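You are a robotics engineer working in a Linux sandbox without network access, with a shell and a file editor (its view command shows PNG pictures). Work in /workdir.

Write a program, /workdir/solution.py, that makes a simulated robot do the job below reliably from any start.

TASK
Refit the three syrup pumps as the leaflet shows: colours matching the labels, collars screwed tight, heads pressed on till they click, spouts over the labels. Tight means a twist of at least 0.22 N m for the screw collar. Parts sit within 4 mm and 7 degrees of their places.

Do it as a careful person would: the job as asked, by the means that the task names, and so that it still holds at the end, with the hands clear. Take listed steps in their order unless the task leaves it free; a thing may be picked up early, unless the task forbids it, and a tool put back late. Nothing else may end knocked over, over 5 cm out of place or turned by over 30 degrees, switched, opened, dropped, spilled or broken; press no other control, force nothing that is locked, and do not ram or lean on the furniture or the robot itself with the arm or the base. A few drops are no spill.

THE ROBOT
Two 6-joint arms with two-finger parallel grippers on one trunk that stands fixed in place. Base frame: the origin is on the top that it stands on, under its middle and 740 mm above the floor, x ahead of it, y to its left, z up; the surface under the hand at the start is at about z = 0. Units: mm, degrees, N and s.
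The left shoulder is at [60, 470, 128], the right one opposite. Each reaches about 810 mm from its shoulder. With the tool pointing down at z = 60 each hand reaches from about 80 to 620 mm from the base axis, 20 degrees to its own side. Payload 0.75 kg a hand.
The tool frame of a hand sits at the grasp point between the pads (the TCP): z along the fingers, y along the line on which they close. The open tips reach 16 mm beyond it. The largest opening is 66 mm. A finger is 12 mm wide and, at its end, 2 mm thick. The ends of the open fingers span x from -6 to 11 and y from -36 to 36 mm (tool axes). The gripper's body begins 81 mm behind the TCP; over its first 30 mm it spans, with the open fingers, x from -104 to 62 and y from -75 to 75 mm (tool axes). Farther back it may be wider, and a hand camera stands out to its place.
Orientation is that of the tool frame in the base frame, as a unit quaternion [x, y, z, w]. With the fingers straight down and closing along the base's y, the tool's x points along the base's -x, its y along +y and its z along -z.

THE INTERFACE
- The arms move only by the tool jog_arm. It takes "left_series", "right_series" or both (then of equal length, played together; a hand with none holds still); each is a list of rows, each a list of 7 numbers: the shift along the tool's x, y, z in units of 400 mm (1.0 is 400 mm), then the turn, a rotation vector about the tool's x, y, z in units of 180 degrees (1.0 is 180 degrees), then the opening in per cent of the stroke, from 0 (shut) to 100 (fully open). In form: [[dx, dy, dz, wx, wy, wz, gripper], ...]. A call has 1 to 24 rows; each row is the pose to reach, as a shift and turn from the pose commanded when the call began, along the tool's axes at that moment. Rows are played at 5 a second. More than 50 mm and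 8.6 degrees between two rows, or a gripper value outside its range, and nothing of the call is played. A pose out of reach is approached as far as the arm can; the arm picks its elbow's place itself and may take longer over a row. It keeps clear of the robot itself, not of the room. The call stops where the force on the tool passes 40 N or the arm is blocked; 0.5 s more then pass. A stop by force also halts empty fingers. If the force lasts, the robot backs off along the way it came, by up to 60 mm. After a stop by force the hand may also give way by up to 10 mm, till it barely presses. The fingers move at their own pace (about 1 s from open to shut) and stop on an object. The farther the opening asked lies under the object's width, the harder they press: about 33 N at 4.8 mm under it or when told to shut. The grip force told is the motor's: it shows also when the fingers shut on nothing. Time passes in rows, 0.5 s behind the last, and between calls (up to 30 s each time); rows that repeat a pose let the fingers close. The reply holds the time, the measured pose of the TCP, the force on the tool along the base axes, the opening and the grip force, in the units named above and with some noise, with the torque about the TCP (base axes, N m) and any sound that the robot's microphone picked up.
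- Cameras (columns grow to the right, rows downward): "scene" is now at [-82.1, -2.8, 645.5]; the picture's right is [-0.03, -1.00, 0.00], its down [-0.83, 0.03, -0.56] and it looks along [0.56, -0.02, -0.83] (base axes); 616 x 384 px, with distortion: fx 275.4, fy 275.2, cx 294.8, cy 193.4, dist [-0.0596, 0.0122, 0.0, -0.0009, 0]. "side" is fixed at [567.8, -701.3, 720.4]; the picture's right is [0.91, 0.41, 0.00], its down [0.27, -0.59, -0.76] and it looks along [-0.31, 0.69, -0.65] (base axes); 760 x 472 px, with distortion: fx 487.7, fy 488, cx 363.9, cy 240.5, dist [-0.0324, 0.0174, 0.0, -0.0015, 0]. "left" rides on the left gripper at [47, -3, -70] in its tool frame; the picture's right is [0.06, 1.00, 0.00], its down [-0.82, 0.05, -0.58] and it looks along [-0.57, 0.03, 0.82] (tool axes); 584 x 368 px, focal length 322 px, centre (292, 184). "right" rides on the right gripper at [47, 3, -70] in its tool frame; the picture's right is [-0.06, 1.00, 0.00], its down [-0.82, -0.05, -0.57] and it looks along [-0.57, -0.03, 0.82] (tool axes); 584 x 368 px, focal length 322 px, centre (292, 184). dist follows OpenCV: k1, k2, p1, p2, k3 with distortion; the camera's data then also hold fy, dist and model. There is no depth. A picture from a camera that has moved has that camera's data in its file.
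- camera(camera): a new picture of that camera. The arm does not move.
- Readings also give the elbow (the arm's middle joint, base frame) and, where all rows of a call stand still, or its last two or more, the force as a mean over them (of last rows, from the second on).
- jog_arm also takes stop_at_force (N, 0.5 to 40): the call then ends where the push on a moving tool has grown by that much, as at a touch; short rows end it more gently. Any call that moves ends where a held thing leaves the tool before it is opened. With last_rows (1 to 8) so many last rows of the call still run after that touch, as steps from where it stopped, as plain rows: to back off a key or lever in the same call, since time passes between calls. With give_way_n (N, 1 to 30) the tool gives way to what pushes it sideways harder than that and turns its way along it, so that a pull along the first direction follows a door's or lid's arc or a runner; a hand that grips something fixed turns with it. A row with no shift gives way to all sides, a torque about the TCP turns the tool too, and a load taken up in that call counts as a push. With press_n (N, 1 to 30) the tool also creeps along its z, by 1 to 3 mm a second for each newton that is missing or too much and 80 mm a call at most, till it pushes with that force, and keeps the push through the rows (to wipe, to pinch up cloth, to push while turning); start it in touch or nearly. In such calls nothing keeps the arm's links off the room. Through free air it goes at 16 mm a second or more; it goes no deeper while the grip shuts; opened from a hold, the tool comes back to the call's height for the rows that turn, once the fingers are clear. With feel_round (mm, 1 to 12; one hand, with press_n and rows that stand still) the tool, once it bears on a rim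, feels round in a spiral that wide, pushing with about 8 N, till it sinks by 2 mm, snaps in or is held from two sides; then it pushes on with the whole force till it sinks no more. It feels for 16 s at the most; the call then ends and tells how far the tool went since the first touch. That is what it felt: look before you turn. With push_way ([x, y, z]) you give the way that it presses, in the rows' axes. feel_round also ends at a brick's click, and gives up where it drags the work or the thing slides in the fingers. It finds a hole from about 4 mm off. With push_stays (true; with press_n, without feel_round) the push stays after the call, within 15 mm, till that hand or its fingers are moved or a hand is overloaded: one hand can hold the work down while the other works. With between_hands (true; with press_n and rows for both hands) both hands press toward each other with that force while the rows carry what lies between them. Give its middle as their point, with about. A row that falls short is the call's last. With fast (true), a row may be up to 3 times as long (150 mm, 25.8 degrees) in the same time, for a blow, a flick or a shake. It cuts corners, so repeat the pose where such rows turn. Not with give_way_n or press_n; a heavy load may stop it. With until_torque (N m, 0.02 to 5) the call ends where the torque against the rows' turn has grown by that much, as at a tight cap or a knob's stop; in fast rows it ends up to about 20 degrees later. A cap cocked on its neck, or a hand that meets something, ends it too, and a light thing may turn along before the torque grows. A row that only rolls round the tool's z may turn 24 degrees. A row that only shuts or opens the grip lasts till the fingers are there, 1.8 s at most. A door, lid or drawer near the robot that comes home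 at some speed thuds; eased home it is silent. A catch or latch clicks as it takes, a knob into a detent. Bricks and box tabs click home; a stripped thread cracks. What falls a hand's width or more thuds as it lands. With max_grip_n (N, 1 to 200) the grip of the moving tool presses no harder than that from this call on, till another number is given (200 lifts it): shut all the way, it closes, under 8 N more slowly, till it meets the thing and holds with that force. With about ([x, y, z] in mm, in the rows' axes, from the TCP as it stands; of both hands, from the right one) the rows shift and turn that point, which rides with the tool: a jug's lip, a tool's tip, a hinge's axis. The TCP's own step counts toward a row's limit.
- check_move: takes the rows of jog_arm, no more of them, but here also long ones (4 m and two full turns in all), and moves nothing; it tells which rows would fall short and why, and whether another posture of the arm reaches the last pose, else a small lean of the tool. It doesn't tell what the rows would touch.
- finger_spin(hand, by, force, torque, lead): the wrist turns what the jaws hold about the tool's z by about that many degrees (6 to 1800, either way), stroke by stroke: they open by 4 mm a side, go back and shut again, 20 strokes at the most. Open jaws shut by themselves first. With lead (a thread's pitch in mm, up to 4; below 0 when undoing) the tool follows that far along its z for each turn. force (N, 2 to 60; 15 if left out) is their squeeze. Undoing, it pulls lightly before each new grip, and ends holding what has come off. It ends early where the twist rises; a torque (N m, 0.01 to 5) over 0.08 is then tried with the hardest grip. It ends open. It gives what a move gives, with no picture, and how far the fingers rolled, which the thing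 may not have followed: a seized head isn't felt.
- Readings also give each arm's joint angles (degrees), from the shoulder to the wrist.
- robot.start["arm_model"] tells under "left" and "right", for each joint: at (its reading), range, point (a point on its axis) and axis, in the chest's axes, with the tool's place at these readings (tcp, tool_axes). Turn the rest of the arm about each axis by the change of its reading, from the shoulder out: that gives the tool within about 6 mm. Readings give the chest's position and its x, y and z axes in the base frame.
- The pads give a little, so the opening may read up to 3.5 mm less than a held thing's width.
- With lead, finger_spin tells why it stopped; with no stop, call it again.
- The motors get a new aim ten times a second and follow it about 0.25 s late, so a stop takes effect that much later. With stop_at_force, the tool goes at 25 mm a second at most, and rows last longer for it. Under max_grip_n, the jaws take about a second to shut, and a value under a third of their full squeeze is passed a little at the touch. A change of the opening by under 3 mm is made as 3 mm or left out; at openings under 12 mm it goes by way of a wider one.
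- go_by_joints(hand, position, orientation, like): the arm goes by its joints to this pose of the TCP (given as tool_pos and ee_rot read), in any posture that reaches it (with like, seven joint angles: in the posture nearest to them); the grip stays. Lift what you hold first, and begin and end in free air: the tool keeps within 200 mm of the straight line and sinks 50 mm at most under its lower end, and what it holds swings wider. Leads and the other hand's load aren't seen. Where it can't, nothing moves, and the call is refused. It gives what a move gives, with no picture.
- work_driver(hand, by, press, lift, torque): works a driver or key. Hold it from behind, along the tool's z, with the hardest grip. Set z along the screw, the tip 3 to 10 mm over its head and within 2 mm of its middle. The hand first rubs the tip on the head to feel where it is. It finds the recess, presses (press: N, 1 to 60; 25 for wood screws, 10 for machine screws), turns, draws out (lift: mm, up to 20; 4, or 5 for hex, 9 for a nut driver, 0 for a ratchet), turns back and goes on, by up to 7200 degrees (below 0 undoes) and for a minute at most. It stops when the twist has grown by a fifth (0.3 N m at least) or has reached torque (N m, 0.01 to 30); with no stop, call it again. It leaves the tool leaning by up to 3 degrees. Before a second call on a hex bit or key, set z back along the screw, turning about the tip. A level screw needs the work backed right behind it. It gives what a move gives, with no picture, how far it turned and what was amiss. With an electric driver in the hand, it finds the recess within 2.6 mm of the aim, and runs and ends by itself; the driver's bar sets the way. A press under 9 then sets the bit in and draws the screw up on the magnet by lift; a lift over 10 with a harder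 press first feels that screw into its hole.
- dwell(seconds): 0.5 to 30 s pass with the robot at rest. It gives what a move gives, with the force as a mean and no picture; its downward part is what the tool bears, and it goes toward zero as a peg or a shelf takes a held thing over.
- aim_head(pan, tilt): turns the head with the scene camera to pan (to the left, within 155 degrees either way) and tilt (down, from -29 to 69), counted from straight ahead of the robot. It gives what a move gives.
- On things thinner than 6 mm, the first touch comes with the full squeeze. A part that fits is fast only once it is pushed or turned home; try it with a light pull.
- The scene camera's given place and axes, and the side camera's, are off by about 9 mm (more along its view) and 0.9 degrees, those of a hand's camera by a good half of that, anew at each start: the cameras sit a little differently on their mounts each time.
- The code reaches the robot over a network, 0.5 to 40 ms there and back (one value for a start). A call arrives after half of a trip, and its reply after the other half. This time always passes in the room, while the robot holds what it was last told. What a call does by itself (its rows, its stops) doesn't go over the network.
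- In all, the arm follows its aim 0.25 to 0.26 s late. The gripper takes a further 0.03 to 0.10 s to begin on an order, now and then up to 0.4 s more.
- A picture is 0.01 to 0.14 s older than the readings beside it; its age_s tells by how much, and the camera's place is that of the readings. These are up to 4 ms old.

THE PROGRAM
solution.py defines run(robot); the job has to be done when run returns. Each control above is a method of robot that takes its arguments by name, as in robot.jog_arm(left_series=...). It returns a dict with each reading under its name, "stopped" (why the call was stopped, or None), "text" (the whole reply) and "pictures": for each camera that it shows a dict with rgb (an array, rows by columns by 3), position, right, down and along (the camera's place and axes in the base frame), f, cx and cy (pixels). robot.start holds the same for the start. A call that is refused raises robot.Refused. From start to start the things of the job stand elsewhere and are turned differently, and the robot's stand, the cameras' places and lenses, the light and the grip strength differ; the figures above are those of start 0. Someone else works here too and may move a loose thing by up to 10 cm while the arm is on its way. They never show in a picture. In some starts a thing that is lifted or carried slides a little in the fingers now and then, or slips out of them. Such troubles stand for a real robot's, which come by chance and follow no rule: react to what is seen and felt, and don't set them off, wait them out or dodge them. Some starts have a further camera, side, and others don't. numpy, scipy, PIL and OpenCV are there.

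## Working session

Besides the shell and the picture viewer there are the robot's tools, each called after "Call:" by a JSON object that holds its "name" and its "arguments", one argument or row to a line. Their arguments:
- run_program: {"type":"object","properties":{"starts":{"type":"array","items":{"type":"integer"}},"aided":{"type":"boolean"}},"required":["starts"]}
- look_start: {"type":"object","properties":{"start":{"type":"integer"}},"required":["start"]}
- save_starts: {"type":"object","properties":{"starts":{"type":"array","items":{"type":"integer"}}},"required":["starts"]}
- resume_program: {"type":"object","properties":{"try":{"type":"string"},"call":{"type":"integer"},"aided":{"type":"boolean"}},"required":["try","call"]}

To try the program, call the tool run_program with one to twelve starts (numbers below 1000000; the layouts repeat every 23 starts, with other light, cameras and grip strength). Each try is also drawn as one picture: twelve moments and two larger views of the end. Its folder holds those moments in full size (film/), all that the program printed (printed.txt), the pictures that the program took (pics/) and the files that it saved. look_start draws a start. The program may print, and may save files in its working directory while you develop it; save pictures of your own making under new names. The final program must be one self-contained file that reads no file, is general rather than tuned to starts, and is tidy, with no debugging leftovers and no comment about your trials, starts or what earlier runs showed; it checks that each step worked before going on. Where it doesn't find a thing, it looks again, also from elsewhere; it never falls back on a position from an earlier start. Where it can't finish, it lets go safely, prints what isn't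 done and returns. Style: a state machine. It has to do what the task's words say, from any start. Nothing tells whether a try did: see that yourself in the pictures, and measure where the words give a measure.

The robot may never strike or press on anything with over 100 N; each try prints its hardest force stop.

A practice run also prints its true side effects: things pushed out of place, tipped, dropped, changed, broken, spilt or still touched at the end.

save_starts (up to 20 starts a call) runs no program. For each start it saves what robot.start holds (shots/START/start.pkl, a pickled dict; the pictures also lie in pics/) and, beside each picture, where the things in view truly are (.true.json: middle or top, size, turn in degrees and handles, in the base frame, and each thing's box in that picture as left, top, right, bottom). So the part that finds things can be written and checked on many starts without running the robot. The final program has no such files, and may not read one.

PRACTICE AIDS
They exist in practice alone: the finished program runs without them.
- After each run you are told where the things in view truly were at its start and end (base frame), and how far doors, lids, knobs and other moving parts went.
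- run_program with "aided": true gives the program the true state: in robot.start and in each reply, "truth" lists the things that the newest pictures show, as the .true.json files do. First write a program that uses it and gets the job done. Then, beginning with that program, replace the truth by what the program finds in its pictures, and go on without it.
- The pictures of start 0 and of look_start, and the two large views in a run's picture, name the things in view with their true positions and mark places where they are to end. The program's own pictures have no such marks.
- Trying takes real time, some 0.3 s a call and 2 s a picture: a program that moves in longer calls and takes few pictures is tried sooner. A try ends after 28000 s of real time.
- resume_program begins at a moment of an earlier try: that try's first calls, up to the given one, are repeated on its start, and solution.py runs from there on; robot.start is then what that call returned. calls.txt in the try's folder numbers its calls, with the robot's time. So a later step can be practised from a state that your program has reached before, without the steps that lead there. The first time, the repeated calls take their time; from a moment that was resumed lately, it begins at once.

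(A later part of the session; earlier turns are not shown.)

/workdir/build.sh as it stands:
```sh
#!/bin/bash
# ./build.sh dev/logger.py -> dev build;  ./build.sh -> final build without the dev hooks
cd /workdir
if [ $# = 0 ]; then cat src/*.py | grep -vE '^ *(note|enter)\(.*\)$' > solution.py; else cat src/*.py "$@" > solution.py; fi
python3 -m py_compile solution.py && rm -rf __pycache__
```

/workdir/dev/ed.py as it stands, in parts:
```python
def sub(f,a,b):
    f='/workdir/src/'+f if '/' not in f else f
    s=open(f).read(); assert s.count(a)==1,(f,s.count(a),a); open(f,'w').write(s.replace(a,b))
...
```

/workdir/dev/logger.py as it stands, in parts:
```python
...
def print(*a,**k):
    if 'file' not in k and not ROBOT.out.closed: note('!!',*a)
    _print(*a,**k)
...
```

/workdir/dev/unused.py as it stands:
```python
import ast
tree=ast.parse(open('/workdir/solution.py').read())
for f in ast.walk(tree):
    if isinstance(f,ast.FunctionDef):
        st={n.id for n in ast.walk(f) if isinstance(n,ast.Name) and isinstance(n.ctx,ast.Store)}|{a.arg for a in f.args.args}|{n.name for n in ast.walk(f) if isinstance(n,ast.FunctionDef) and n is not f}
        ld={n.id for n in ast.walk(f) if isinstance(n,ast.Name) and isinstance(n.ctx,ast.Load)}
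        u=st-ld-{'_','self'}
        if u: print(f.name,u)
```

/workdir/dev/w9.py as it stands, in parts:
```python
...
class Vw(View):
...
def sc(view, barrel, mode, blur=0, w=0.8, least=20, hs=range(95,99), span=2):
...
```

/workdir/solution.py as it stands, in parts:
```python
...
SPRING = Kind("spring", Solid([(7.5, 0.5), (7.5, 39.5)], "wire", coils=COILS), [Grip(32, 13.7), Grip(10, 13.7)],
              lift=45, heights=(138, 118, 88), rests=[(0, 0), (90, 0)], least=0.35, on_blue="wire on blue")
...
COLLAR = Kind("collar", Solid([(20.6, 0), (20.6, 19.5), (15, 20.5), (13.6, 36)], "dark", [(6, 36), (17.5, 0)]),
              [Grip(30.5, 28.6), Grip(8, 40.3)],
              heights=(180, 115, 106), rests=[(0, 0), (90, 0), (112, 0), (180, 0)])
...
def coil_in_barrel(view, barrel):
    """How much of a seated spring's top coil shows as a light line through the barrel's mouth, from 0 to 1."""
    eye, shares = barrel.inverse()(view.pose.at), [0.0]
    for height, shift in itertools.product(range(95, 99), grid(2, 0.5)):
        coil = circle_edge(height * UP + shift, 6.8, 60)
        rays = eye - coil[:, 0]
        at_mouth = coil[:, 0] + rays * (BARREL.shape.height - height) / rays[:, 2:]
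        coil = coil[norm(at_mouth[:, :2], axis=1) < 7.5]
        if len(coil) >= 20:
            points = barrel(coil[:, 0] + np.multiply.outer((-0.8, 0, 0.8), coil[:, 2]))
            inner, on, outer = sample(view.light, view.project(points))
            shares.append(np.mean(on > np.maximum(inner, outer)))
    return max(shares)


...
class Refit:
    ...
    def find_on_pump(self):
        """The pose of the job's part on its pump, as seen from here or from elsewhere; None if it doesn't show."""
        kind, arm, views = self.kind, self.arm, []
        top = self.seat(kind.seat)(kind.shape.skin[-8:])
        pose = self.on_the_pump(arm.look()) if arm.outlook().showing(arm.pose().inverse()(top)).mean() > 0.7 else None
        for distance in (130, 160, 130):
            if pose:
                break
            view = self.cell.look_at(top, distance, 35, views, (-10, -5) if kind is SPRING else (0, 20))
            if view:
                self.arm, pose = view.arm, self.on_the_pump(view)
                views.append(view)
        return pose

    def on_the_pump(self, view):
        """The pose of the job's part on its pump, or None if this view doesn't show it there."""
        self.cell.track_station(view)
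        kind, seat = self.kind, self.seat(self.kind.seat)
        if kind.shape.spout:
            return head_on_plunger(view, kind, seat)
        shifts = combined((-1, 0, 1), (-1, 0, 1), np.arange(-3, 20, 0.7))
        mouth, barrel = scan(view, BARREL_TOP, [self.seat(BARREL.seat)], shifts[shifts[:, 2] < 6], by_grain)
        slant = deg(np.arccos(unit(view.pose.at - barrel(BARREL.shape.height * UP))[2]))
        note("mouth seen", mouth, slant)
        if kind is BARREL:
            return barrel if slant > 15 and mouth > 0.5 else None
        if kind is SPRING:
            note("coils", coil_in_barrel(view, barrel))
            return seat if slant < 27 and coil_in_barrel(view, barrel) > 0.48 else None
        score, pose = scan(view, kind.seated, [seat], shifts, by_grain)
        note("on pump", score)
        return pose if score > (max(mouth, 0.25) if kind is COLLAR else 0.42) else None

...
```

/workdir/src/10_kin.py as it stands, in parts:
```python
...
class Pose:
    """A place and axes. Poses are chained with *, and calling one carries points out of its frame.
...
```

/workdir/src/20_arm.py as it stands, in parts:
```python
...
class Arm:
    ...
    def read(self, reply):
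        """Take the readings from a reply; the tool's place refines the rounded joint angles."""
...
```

```bash
cd /workdir; cat src/40_plan.py; cat dev/logger.py; cat dev/ed.py
```

```text
# ---------------------------------------------------------------- choosing a grasp

HOVER = 14.0        # how far over its entry a part is brought through free air
TURNS = rad(np.arange(-180, 180, 10))
SPOUT_TURNS = [turn for turn in TURNS if abs(np.sin(turn)) < 0.66]      # these leave the spout between the fingers
MEETINGS = [Pose([x, 0, z], rot_y(rad(lean)))       # where the hands can meet before the robot
            for x, z in ((240, 320), (200, 400), (280, 400), (190, 470)) for lean in (-45, -20, 0)]


class Berth:
    """Where a part is let go, how far above that it first meets something, and the obstacles that it may touch."""

    def __init__(self, pose, lead_in, spared=(), astray=False):
        self.pose, self.lead_in, self.spared, self.astray = pose, lead_in, spared, astray


class Grasp:
    """An arm, one of a part's grips, the fingers' opening before it, and the tool's pose in the part's frame."""

    def __init__(self, arm, grip, turn, pitch, spread=SPREAD):
        self.arm, self.grip, self.opening = arm, grip, grip.width + spread
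        axes = grip.frame.axes @ tool_down(turn, pitch)
        self.tool = Pose(grip.frame.at - axes @ PAD, axes)


def cheapest(priced, extra, patience=60):
    """Of (cost, choice) pairs, the one that is best with an extra cost; patience limits the feasible ones tried."""
    best = (np.inf, None)
    for cost, choice in sorted(priced, key=first):
        if cost >= best[0] or not patience:
            break
        cost += extra(choice)
        patience -= cost < np.inf
        best = min(best, (cost, choice), key=first)
    return best


def pick_cost(cell, grasp, thing):
    """How awkward it is to close in on a thing, and to lift it."""
    tool = thing.pose * grasp.tool
    spared = (thing,) if grasp.grip is thing.kind.grip else ()
    stages = ((tool, spared), (backed(tool, 15), spared), (backed(tool, APPROACH), (thing,)),
              (raised(tool, thing.lift), (thing,)))
    return summed(cell.unease(grasp.arm, pose, grasp.opening, allowed, -1.0 * thing.astray) for pose, allowed in stages)


def place_cost(cell, grasp, berth, tool):
    """How awkward it is to lower the tool to a pose at a berth, and to leave it."""
    return summed(cell.unease(grasp.arm, pose, grasp.opening, berth.spared)
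                  for pose in (raised(tool, berth.lead_in + HOVER + 5), tool, backed(tool, APPROACH)))


def placings(cell, kind, berth):
    """The grasps in which a part can be put into a berth, as (cost, grasp). A round part may go in at any spin."""
    priced = []
    for arm, pitch in itertools.product(cell.arms, rad(np.arange(0, 45, 5))):
        grasps = [Grasp(arm, kind.grip, turn, pitch) for turn in (SPOUT_TURNS if kind.shape.spout else TURNS)]
        costs = np.array([place_cost(cell, grasp, berth, berth.pose * grasp.tool) for grasp in grasps])
        costs = (costs if kind.shape.spout else np.full_like(costs, costs.min())) + (pitch / rad(18)) ** 2
        priced += [(cost, grasp) for cost, grasp in zip(costs, grasps) if cost < np.inf]
    return priced


def pickups(cell, thing, grips):
    """The grasps in which a thing that is astray can be picked up, as (cost, grasp)."""
    if not thing.astray:
        return []
    grasps = [Grasp(arm, grip, turn, pitch, 10.0) for arm in cell.arms for grip in grips
              for turn in TURNS for pitch in rad(np.arange(-180, 180, 15))]
    from_above = [grasp for grasp in grasps if (thing.pose * grasp.tool).axes[2, 2] < -0.62]
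    return [(pick_cost(cell, grasp, thing), grasp) for grasp in from_above]


def easiest_move(cell, thing, final):
    """Of the final grasps, the easiest one in which a thing can be picked up, too: its cost, and the grasp."""
    return cheapest(final, lambda grasp: pick_cost(cell, grasp, thing), 120)


def free_spots(cell, around, spared=()):
    """Places on the table with room for a part and the fingers round it, the handiest first."""
    places = combined(range(80, 420, 30), range(-420, 421, 30), [20.0])
    room = np.minimum(cell.obstacles.distances(places, ("table", *spared)).min(0),
                      cell.leaflet.distances(places)[0] + 18)
    remote = abs(places[:, 1] - around[1] / 2) + 0.3 * abs(places[:, 0] - 200) + 3 * np.maximum(0, 75 - room)
    return (places * [1, 1, 0])[[k for k in np.argsort(remote) if room[k] > 50]]


def open_spot(cell, grasp, thing):
    """The easiest berth on the table for a thing, as it lies now and in this grasp: the cost, and the berth."""
    lying = Pose(axes=thing.pose.axes)
    lying.at = -lying(thing.shape.middle) * [1, 1, 0] - lying(thing.shape.skin)[:, 2].min() * UP
    spots = [Berth(Pose(place, rot_z(turn)) * lying, 0, (thing,), astray=True)
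             for place in free_spots(cell, thing.pose.at, (thing,))[:18:3] for turn in TURNS[::3]]
    return best_of(spots, lambda spot: place_cost(cell, grasp, spot, spot.pose * grasp.tool))


def hands_gap(giving, taking):
    """The least distance between the hands while one closes in on a part and the other then leaves it."""
    return min(ball_gap(hand_balls(holding.tool, holding.grip.width),
                        hand_balls(backed(moving.tool, back), moving.opening))
               for holding, moving in ((giving, taking), (taking, giving)) for back in (0, 15, 35))


def easiest_meeting(cell, giving, final):
    """How a held part gets into one of the other hand's final grasps: the cost, that grasp, and the part's pose."""
    def crowding(taking):
        gap = hands_gap(giving, taking)
        angle = np.arccos(np.clip(giving.tool.axes[:, 2] @ taking.tool.axes[:, 2], -1, 1))
        return max(0, 12 - gap) ** 2 / 10 + ((angle - rad(95)) / rad(25)) ** 2 if gap > 2 else np.inf

    def poses(taking):
        """The part at each meeting place, with both tools leaning alike toward each other."""
        ways = giving.tool.axes[:, 2], taking.tool.axes[:, 2]
        across, up = unit(ways[1] - ways[0]) * np.sign(giving.arm.kin.shoulder[1]), -unit(ways[0] + ways[1])
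        axes = np.array([np.cross(across, up), across, up])
        return [meeting * Pose(-axes @ taking.grip.frame.at, axes) for meeting in MEETINGS]

    def unease(choice):
        taking, pose = choice
        return summed(cell.unease(grasp.arm, backed(pose * grasp.tool, back), grasp.opening, least=12) / 2
                      for back in (0, APPROACH) for grasp in (giving, taking))

    priced = [(cost + crowding(taking), taking) for cost, taking in final if taking.arm is not giving.arm]
    cost, choice = cheapest([(cost, (taking, pose)) for cost, taking in sorted(priced, key=first)[:8]
                             if cost < np.inf for pose in poses(taking)], unease)
    return cost, *(choice or (None, None))


# Each way to a berth gives its cost, the first grasp, and the spot on which the thing is set down between, if any.

def direct_way(cell, thing, berth, final):
    """In one move."""
    return *easiest_move(cell, thing, final), None


def relay_way(cell, thing, berth, final):
    """In two moves, by a free spot on which the thing stands in between."""
    ways = [(np.inf, None, None)]
    if thing.pose.axes[2, 2] > 0.9 and thing.kind is not BARREL:
        for place in free_spots(cell, (berth.pose.at + thing.pose.at) / 2, (thing,))[:12:2]:
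            spot = Berth(Pose(place, berth.pose.axes), 0, (thing,))
            onward, _ = easiest_move(cell, Thing(thing.kind, spot.pose), final)
            if onward < min(ways, key=first)[0]:
                cost, grasp = easiest_move(cell, thing, placings(cell, thing.kind, spot))
                ways.append((cost + onward + 8, grasp, spot))
    return min(ways, key=first)


def handover_way(cell, thing, berth, final):
    """Through both hands, beginning with one of the thing's other grips."""
    cost, grasp = cheapest(pickups(cell, thing, thing.kind.other_grips),
                           lambda grasp: easiest_meeting(cell, grasp, final)[0], 12)
    return cost + 12, grasp, None


def clearing_way(cell, thing, berth, final):
    """By laying the thing down in the open, from where there is little room round it."""
    ways = [(np.inf, None, None)]
    for cost, grasp in sorted(pickups(cell, thing, [thing.kind.grip, *thing.kind.other_grips]), key=first)[:5]:
        onward, spot = open_spot(cell, grasp, thing)
        ways.append((cost + onward + 40, grasp, spot))
    return min(ways, key=first)


def plan(cell, things, berth):
    """Which thing to bring to a berth and how: the cost, the grasp, a spot to set it down on first, and the thing."""
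    final = placings(cell, things[0].kind, berth)
    plans = [(np.inf, None, None, things[0], things[0].pose)]
    for good_enough, way in ((0, direct_way), (18, relay_way), (30, handover_way), (50, clearing_way)):
        if min(plans, key=first)[0] <= good_enough:
            break
        for thing in things:
            for pose in thing.alike():
                thing.pose = pose
                plans.append((*way(cell, thing, berth, final), thing, pose))
    cost, grasp, spot, thing, pose = min(plans, key=first)
    thing.pose = pose
    return cost, grasp, spot, thing


import pickle, time, os, traceback
np.set_printoptions(precision=1,suppress=True,linewidth=200)
class Logged:
    """dev only: logs the calls; pickles as nothing"""
    def __init__(s,r):
        s.r=r; s.start=r.start; s.Refused=r.Refused; s.log=[]; s.t0=time.time(); s.n=0; s.views=[]; s.tag=''; s.job=''; s.out=open('notes.txt','w'); s.last={}; s.truth=[]
    def __getattr__(s,n):
        if n.startswith('__'): raise AttributeError(n)
        def f(**kw):
            rep=getattr(s.r,n)(**kw); s.n+=1; s.last=rep if n!='camera' else s.last; s.truth=rep.get('truth') or s.truth
            s.log.append((s.n,n,kw,{k:v for k,v in rep.items() if k!='pictures'}))
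            for l in rep.get('text','').split('\n'):
                if l.startswith(('heard','stopped')) and 'as much as was asked' not in l or 'reach' in l: note('>>',l[:150])
            return rep
        return f
    def save(s):
        pickle.dump(s.log,open('log.pkl','wb')); pickle.dump(s.views,open('views.pkl','wb')); print('calls',s.n,'real %.0f'%(time.time()-s.t0),'cpu %.0f'%time.process_time()); s.out.close()
def note(*a):
    print(ROBOT.n,*['%.2f'%x if isinstance(x,(float,np.floating)) else x for x in a],file=ROBOT.out,flush=True)
def _pp(p): return p and (p.at.copy(),p.axes.copy())
_look=Arm.look
def _logged_look(self):
    v=_look(self); m=ROBOT.machine
    ROBOT.views.append(dict(n=ROBOT.n,side=self.side,jpg=cv2.imencode('.png',v.rgb)[1] if 0 else None,pose=_pp(v.pose),tool=_pp(v.tool),gap=self.gap,tag=ROBOT.tag,job=ROBOT.job,
        held=_pp(self.held),station=_pp(m.cell.station),focal=v.focal,centre=v.centre,thing=_pp(m.thing and m.thing.pose),pic=sum(e[1]=='camera' for e in ROBOT.log))); return v
Arm.look=_logged_look
def held_change(tool,held,pose):
    t=(tool*held).twist_to(pose); return t[:3]@tool.axes,deg(t[3:]@tool.axes)
_read=Arm.read
def _read2(s,reply): _read(s,reply); s.force=np.array(reply[s.side+'_wrist_force'])
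Arm.read=_read2
class _P(pickle.Pickler):
    def persistent_id(s,o):
        if isinstance(o,Logged): return 'ROBOT'
        if isinstance(o,type) and globals().get(o.__name__) is o and o.__module__==Arm.__module__: return 'G:'+o.__name__
        if isinstance(o,View): return 'NONE'
        if isinstance(o,(Kind,Holder,Solid)):
            for k,v in NAMED.items():
                if v is o: return 'N:'+k
NAMED={}
for _k in(NECK,BARREL,SPRING,COLLAR,*PLUNGERS.values(),*HEADS.values()):
    NAMED[_k.name]=_k
    for _a in('shape','stored','seated'): NAMED[_k.name+'.'+_a]=getattr(_k,_a)
NAMED.update(stand=STAND,board=BOARD)
class _U(pickle.Unpickler):
    def persistent_load(s,p): return ROBOT if p=='ROBOT' else None if p=='NONE' else NAMED[p[2:]] if p[0]=='N' else globals()[p[2:]]
def enter(m,state):
    ROBOT.tag=state.__name__; ROBOT.job=m.jobs and (m.kind.name,m.colour); note('==',ROBOT.tag,*(ROBOT.job if ROBOT.tag=='choose' else ()))
    if ROBOT.tag=='approach' and m.thing.astray:
        c=m.thing.middle(); T=[t for t in ROBOT.truth if m.kind.name.split()[-1] in t['name']]
        t=min(T,key=lambda t:norm(np.array(t['centre'])-c),default=None); note('stray',c,deg(np.arccos(m.thing.pose.axes[2,2])),'truth',t and (t['centre'],t['tilt']))
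    if ROBOT.tag in('choose','recover','screw','check') and ROBOT.n:
        m.resume=ROBOT.tag
        with open(f'state{ROBOT.n}.pkl','wb') as f: _P(f).dump(m)
_print=print
def print(*a,**k):
    if 'file' not in k and not ROBOT.out.closed: note('!!',*a)
    _print(*a,**k)
_run=Refit.run
def _run2(m,state):  # dev only: show unexpected exceptions
    m.troubles=(Setback,ROBOT.Refused); _run(m,state)
Refit.run=_run2
def run(robot):
    global ROBOT
    ROBOT=robot=Logged(robot)
    try:
        if os.path.exists('/workdir/dev/resume.txt') and robot.start['time']>0:
            run_,n=open('/workdir/dev/resume.txt').read().split(); m=_U(open(f'/workdir/runs/{run_}/state{n}.pkl','rb')).load(); robot.n=int(n)
            st=pickle.load(open('/workdir/shots/0/start.pkl','rb'))
            for a in m.cell.arms: a.lens=View(st['pictures'][a.side])
            robot.machine=m; m.run(getattr(m,m.resume))
        else: m=robot.machine=Refit(robot); m.run(m.prepare)
    except Exception: traceback.print_exc()
    finally: robot.save()
def sub(f,a,b):
    f='/workdir/src/'+f if '/' not in f else f
    s=open(f).read(); assert s.count(a)==1,(f,s.count(a),a); open(f,'w').write(s.replace(a,b))
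def between(f,a,b,new):
    f='/workdir/src/'+f if '/' not in f else f
    s=open(f).read(); assert s.count(a)==1,(f,s.count(a),a); i=s.index(a); j=s.index(b,i+1) if b else len(s); open(f,'w').write(s[:i]+new+s[j:])
K,V,S,C,R,A,L,T,P,M='10_kin.py 12_vision.py 14_shapes.py 16_calib.py 18_room.py 20_arm.py 30_cell.py 34_stock.py 40_plan.py 50_machine.py'.split()
```

```bash
cd /workdir/dev; cat w3.py; python3 w3.py 027 028 029 2>&1 | tail -40; cat > w10.py <<'EOF'
exec(open('w9.py').read().split("sel=[")[0])
for lo,hi in((8,15),(15,20),(20,24),(24,27),(27,32)):
    sel=[d for d in D if lo<d['slant']<=hi]
    r=np.array([(d['pos'],sc(Vw(d),Pose(*d['barrel']),'share',least=26)) for d in sel]).reshape(-1,2)
    p,n=np.sort(r[r[:,0]==1,1]),np.sort(r[r[:,0]==0,1])[::-1]
    print(lo,hi,len(p),len(n),'pos',p[:8],'neg',n[:6])
EOF
python3 w10.py
```

```text
import glob,re,sys,collections,numpy as np
D=collections.defaultdict(list)
for f in sorted(sum([glob.glob(f'/workdir/runs/{r}_*/notes.txt') for r in sys.argv[1:]],[])):
    run=f.split('/')[-2]; job='';state=''
    for l in open(f):
        w=l.split()
        if len(w)<2: continue
        if w[1]=='==':
            state=w[2]
            if state=='choose' and len(w)>3: job=w[-2]
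            continue
        add=lambda k,v:D[k].append((float(v),run[2:].replace('_start','/')+':'+w[0]))
        if w[1]=='sighted': add(('sighted score',job),w[2]); add(('sighted qual',job),w[3])
        if w[1]=='second': add(('second',job),w[2])
        if w[1]=='held': add(('held',job),w[2])
        if w[1]=='coils': add(('coils',job),w[2])
        if w[1]=='on': add(('on pump',job),w[3])
        if w[1]=='head': add(('head',job),w[2])
        if w[1]=='spout' and state=='check': add(('spout',job),w[2])
        if w[1]=='mouth' and w[2]=='seen' and job=='barrel': add(('mouth',job),w[3])
        if w[1]=='guide': add(('guide',job),w[2])
        if w[1]=='station': add(('station q',state),w[3])
        if w[1]=='holder': add(('holder',state),w[4])
        if w[1]=='calibrated': add(('cal n',''),w[3]); add(('cal fingers',''),w[4])
        if w[1]=='anchored': add(('anchor',''),w[-1])
        if w[1]=='sits' and job=='collar':
            z=float(re.findall(r'-?\d+\.\d*',l.split('[')[1])[2]); add(('collar -z after' if last=='creep' else 'collar z before',''),-z if last=='creep' else z)
        if w[1] in('creep','in'): last=w[1]
for k in sorted(D):
    v=sorted(D[k]); a=np.array([x for x,_ in v])
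    print(k,len(a),'med %.2f 5%% %.2f'%(np.median(a),np.quantile(a,.05)),' '.join('%.2f(%s)'%x for x in v[:4]))
('cal fingers', '') 73 med 1.00 5% 1.00 1.00(7/52:31) 1.00(7/52:62) 1.00(7/53:33) 1.00(7/53:64)
('cal n', '') 73 med 14.00 5% 14.00 14.00(7/52:31) 14.00(7/52:62) 14.00(7/53:33) 14.00(7/53:64)
('coils', 'spring') 144 med 0.74 5% 0.50 0.35(7/61:228) 0.35(8/65:186) 0.39(8/76:191) 0.40(8/64:186)
('collar -z after', '') 109 med -1.20 5% -3.02 -6.80(8/77:509) -6.10(8/69:305) -4.70(8/77:512) -4.00(7/58:442)
('collar z before', '') 105 med 10.30 5% 8.20 -0.90(8/77:447) 8.20(7/58:330) 8.20(8/60:350) 8.20(8/64:386)
('guide', 'barrel') 110 med 0.88 5% 0.81 0.75(9/86:100) 0.77(8/73:130) 0.77(8/74:97) 0.77(9/85:99)
('guide', 'collar') 107 med 0.69 5% 0.54 0.49(9/79:364) 0.49(9/80:380) 0.52(7/68:375) 0.53(7/52:316)
('guide', 'head') 110 med 0.75 5% 0.62 0.58(9/87:434) 0.59(9/82:490) 0.60(8/64:501) 0.60(9/87:455)
('guide', 'plunger') 120 med 0.82 5% 0.65 0.40(8/74:226) 0.53(9/80:229) 0.58(7/68:219) 0.58(8/70:219)
('guide', 'spring') 109 med 0.72 5% 0.47 0.34(8/74:156) 0.41(7/55:218) 0.41(9/85:164) 0.45(8/77:161)
('head', 'head') 106 med 0.65 5% 0.57 0.53(8/76:525) 0.53(9/84:460) 0.54(9/80:484) 0.55(8/65:479)
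('held', 'barrel') 110 med 0.60 5% 0.51 0.44(8/60:79) 0.47(7/60:78) 0.48(7/60:99) 0.49(8/60:99)
('held', 'collar') 110 med 0.49 5% 0.39 0.29(8/64:286) 0.29(8/64:298) 0.29(8/64:301) 0.30(8/64:292)
('held', 'head') 118 med 0.65 5% 0.51 0.20(8/72:493) 0.43(9/82:460) 0.48(8/65:466) 0.48(8/72:506)
('held', 'plunger') 123 med 0.64 5% 0.49 0.40(8/60:230) 0.44(8/60:207) 0.45(9/84:211) 0.46(8/74:226)
('held', 'spring') 111 med 0.71 5% 0.40 0.31(9/79:144) 0.36(8/70:159) 0.37(7/68:145) 0.38(9/81:141)
('holder', 'approach') 319 med 0.85 5% 0.59 0.36(7/55:139) 0.40(8/70:90) 0.45(9/81:167) 0.54(7/58:181)
('holder', 'pick') 114 med 0.76 5% 0.48 0.36(7/58:76) 0.42(7/61:92) 0.43(8/73:113) 0.43(9/89:96)
('mouth', 'barrel') 108 med 0.66 5% 0.55 0.52(7/58:140) 0.53(7/58:121) 0.53(8/74:126) 0.53(8/76:107)
('on pump', 'collar') 215 med 0.54 5% 0.36 0.22(8/60:402) 0.28(8/77:447) 0.29(8/73:386) 0.29(8/76:354)
('on pump', 'plunger') 107 med 0.71 5% 0.55 0.38(8/60:215) 0.39(8/60:213) 0.52(8/60:238) 0.52(9/78:235)
('second', 'barrel') 114 med 0.73 5% 0.65 0.58(9/89:91) 0.61(9/78:72) 0.62(9/85:91) 0.63(7/55:141)
('second', 'collar') 109 med 0.67 5% 0.53 0.47(7/62:397) 0.49(9/89:385) 0.51(9/85:398) 0.52(8/60:264)
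('second', 'head') 116 med 0.77 5% 0.65 0.50(8/72:487) 0.55(9/78:440) 0.59(7/68:425) 0.59(9/78:462)
('second', 'plunger') 114 med 0.89 5% 0.65 0.50(9/79:212) 0.50(9/80:206) 0.53(8/74:205) 0.53(9/86:205)
('second', 'spring') 110 med 0.75 5% 0.61 0.45(7/60:146) 0.53(7/55:252) 0.56(7/58:165) 0.59(7/57:154)
('sighted qual', 'barrel') 114 med 0.73 5% 0.53 0.42(8/60:69) 0.47(9/89:89) 0.48(8/74:87) 0.49(7/55:139)
('sighted qual', 'collar') 113 med 0.71 5% 0.58 0.01(9/82:310) 0.03(7/53:381) 0.03(8/65:250) 0.04(8/77:358)
('sighted qual', 'head') 121 med 0.76 5% 0.66 0.00(7/61:502) 0.04(7/63:513) 0.59(7/59:478) 0.64(7/62:476)
('sighted qual', 'plunger') 114 med 0.88 5% 0.61 0.44(9/80:204) 0.52(9/79:210) 0.56(8/74:203) 0.59(8/60:200)
('sighted qual', 'spring') 119 med 0.72 5% 0.27 0.11(7/60:169) 0.17(7/56:212) 0.22(7/60:177) 0.24(7/56:193)
('sighted score', 'barrel') 114 med 0.73 5% 0.60 0.54(7/58:102) 0.56(7/60:89) 0.57(7/60:68) 0.58(8/77:69)
('sighted score', 'collar') 113 med 0.65 5% 0.51 0.05(7/53:381) 0.08(8/65:250) 0.09(8/77:358) 0.12(9/82:310)
('sighted score', 'head') 121 med 0.82 5% 0.73 0.08(7/61:502) 0.10(7/63:513) 0.53(8/72:496) 0.67(8/77:610)
('sighted score', 'plunger') 114 med 0.84 5% 0.68 0.52(9/79:263) 0.63(9/86:203) 0.65(9/80:204) 0.66(7/57:203)
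('sighted score', 'spring') 119 med 0.66 5% 0.28 0.07(7/60:169) 0.09(7/60:177) 0.11(7/60:139) 0.11(7/60:191)
('spout', 'head') 106 med 0.82 5% 0.69 0.56(9/83:483) 0.57(8/76:504) 0.63(8/70:476) 0.63(9/80:463)
('station q', 'carry') 556 med 0.91 5% 0.80 0.69(9/84:119) 0.71(8/60:269) 0.73(7/56:121) 0.73(7/60:120)
('station q', 'check') 680 med 0.88 5% 0.74 0.00(8/76:483) 0.45(8/74:456) 0.47(7/62:474) 0.51(9/87:425)
('station q', 'screw') 107 med 0.83 5% 0.77 0.71(8/74:268) 0.73(9/85:290) 0.73(9/85:345) 0.75(8/60:355)
dict_keys(['pos', 'slant', 'barrel', 'cam', 'focal', 'centre', 'light', 'rgb', 'run', 'n']) 365
8 15 37 1 pos [0.36 0.39 0.41 0.41 0.46 0.47 0.47 0.48] neg [0.16]
15 20 107 12 pos [0.43 0.54 0.55 0.57 0.58 0.59 0.59 0.6 ] neg [0.59 0.52 0.5  0.47 0.44 0.43]
20 24 36 41 pos [0.58 0.62 0.65 0.66 0.69 0.7  0.7  0.7 ] neg [0.59 0.5  0.43 0.41 0.41 0.38]
24 27 4 20 pos [0.61 0.65 0.96 1.  ] neg [0.46 0.45 0.42 0.42 0.37 0.35]
27 32 4 28 pos [0.27 0.27 0.81 0.93] neg [0.48 0.45 0.45 0.42 0.42 0.41]
```

```bash
cd /workdir/dev; python3 - <<'EOF'
from ed import *
sub(S,"if len(coil) >= 20:","if len(coil) >= 26:")
sub(M,"(-10, -5) if kind is SPRING","(-4, 0) if kind is SPRING")
sub(M,"coil_in_barrel(view, barrel) > 0.48","coil_in_barrel(view, barrel) > 0.53")
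sub(M,"(max(mouth, 0.25) if kind is COLLAR else 0.42)","(max(mouth, 0.24) if kind is COLLAR else 0.36)")
EOF
cd ..; ./build.sh; python3 dev/undef.py; python3 dev/unused.py; wc -l solution.py; grep -nE "note\(|enter\(|truth|open\(|pickle" solution.py; awk 'length>120' solution.py | wc -l
```

```text
unused local pose __init__
unused local wire by_coils
unused local at resting
unused local bend press
unused local tucked travel
unused local lines likeness
unused local pivot in_hand
unused local arm placings
unused local crowding easiest_meeting
unused local poses easiest_meeting
unused local axes poses
unused local top press_top
unused local priced lookout
unused globals {'run', 'ROBOT'}
attrs never read set()
self attrs never set set()
by_coils {'shape'}
station_shape {'eye'}
direct_way {'berth'}
handover_way {'berth'}
clearing_way {'berth', 'final'}
2435 solution.py
725:    """What lies between an arm's readings and the truth, learned from its camera's views of known shapes."""
0
```

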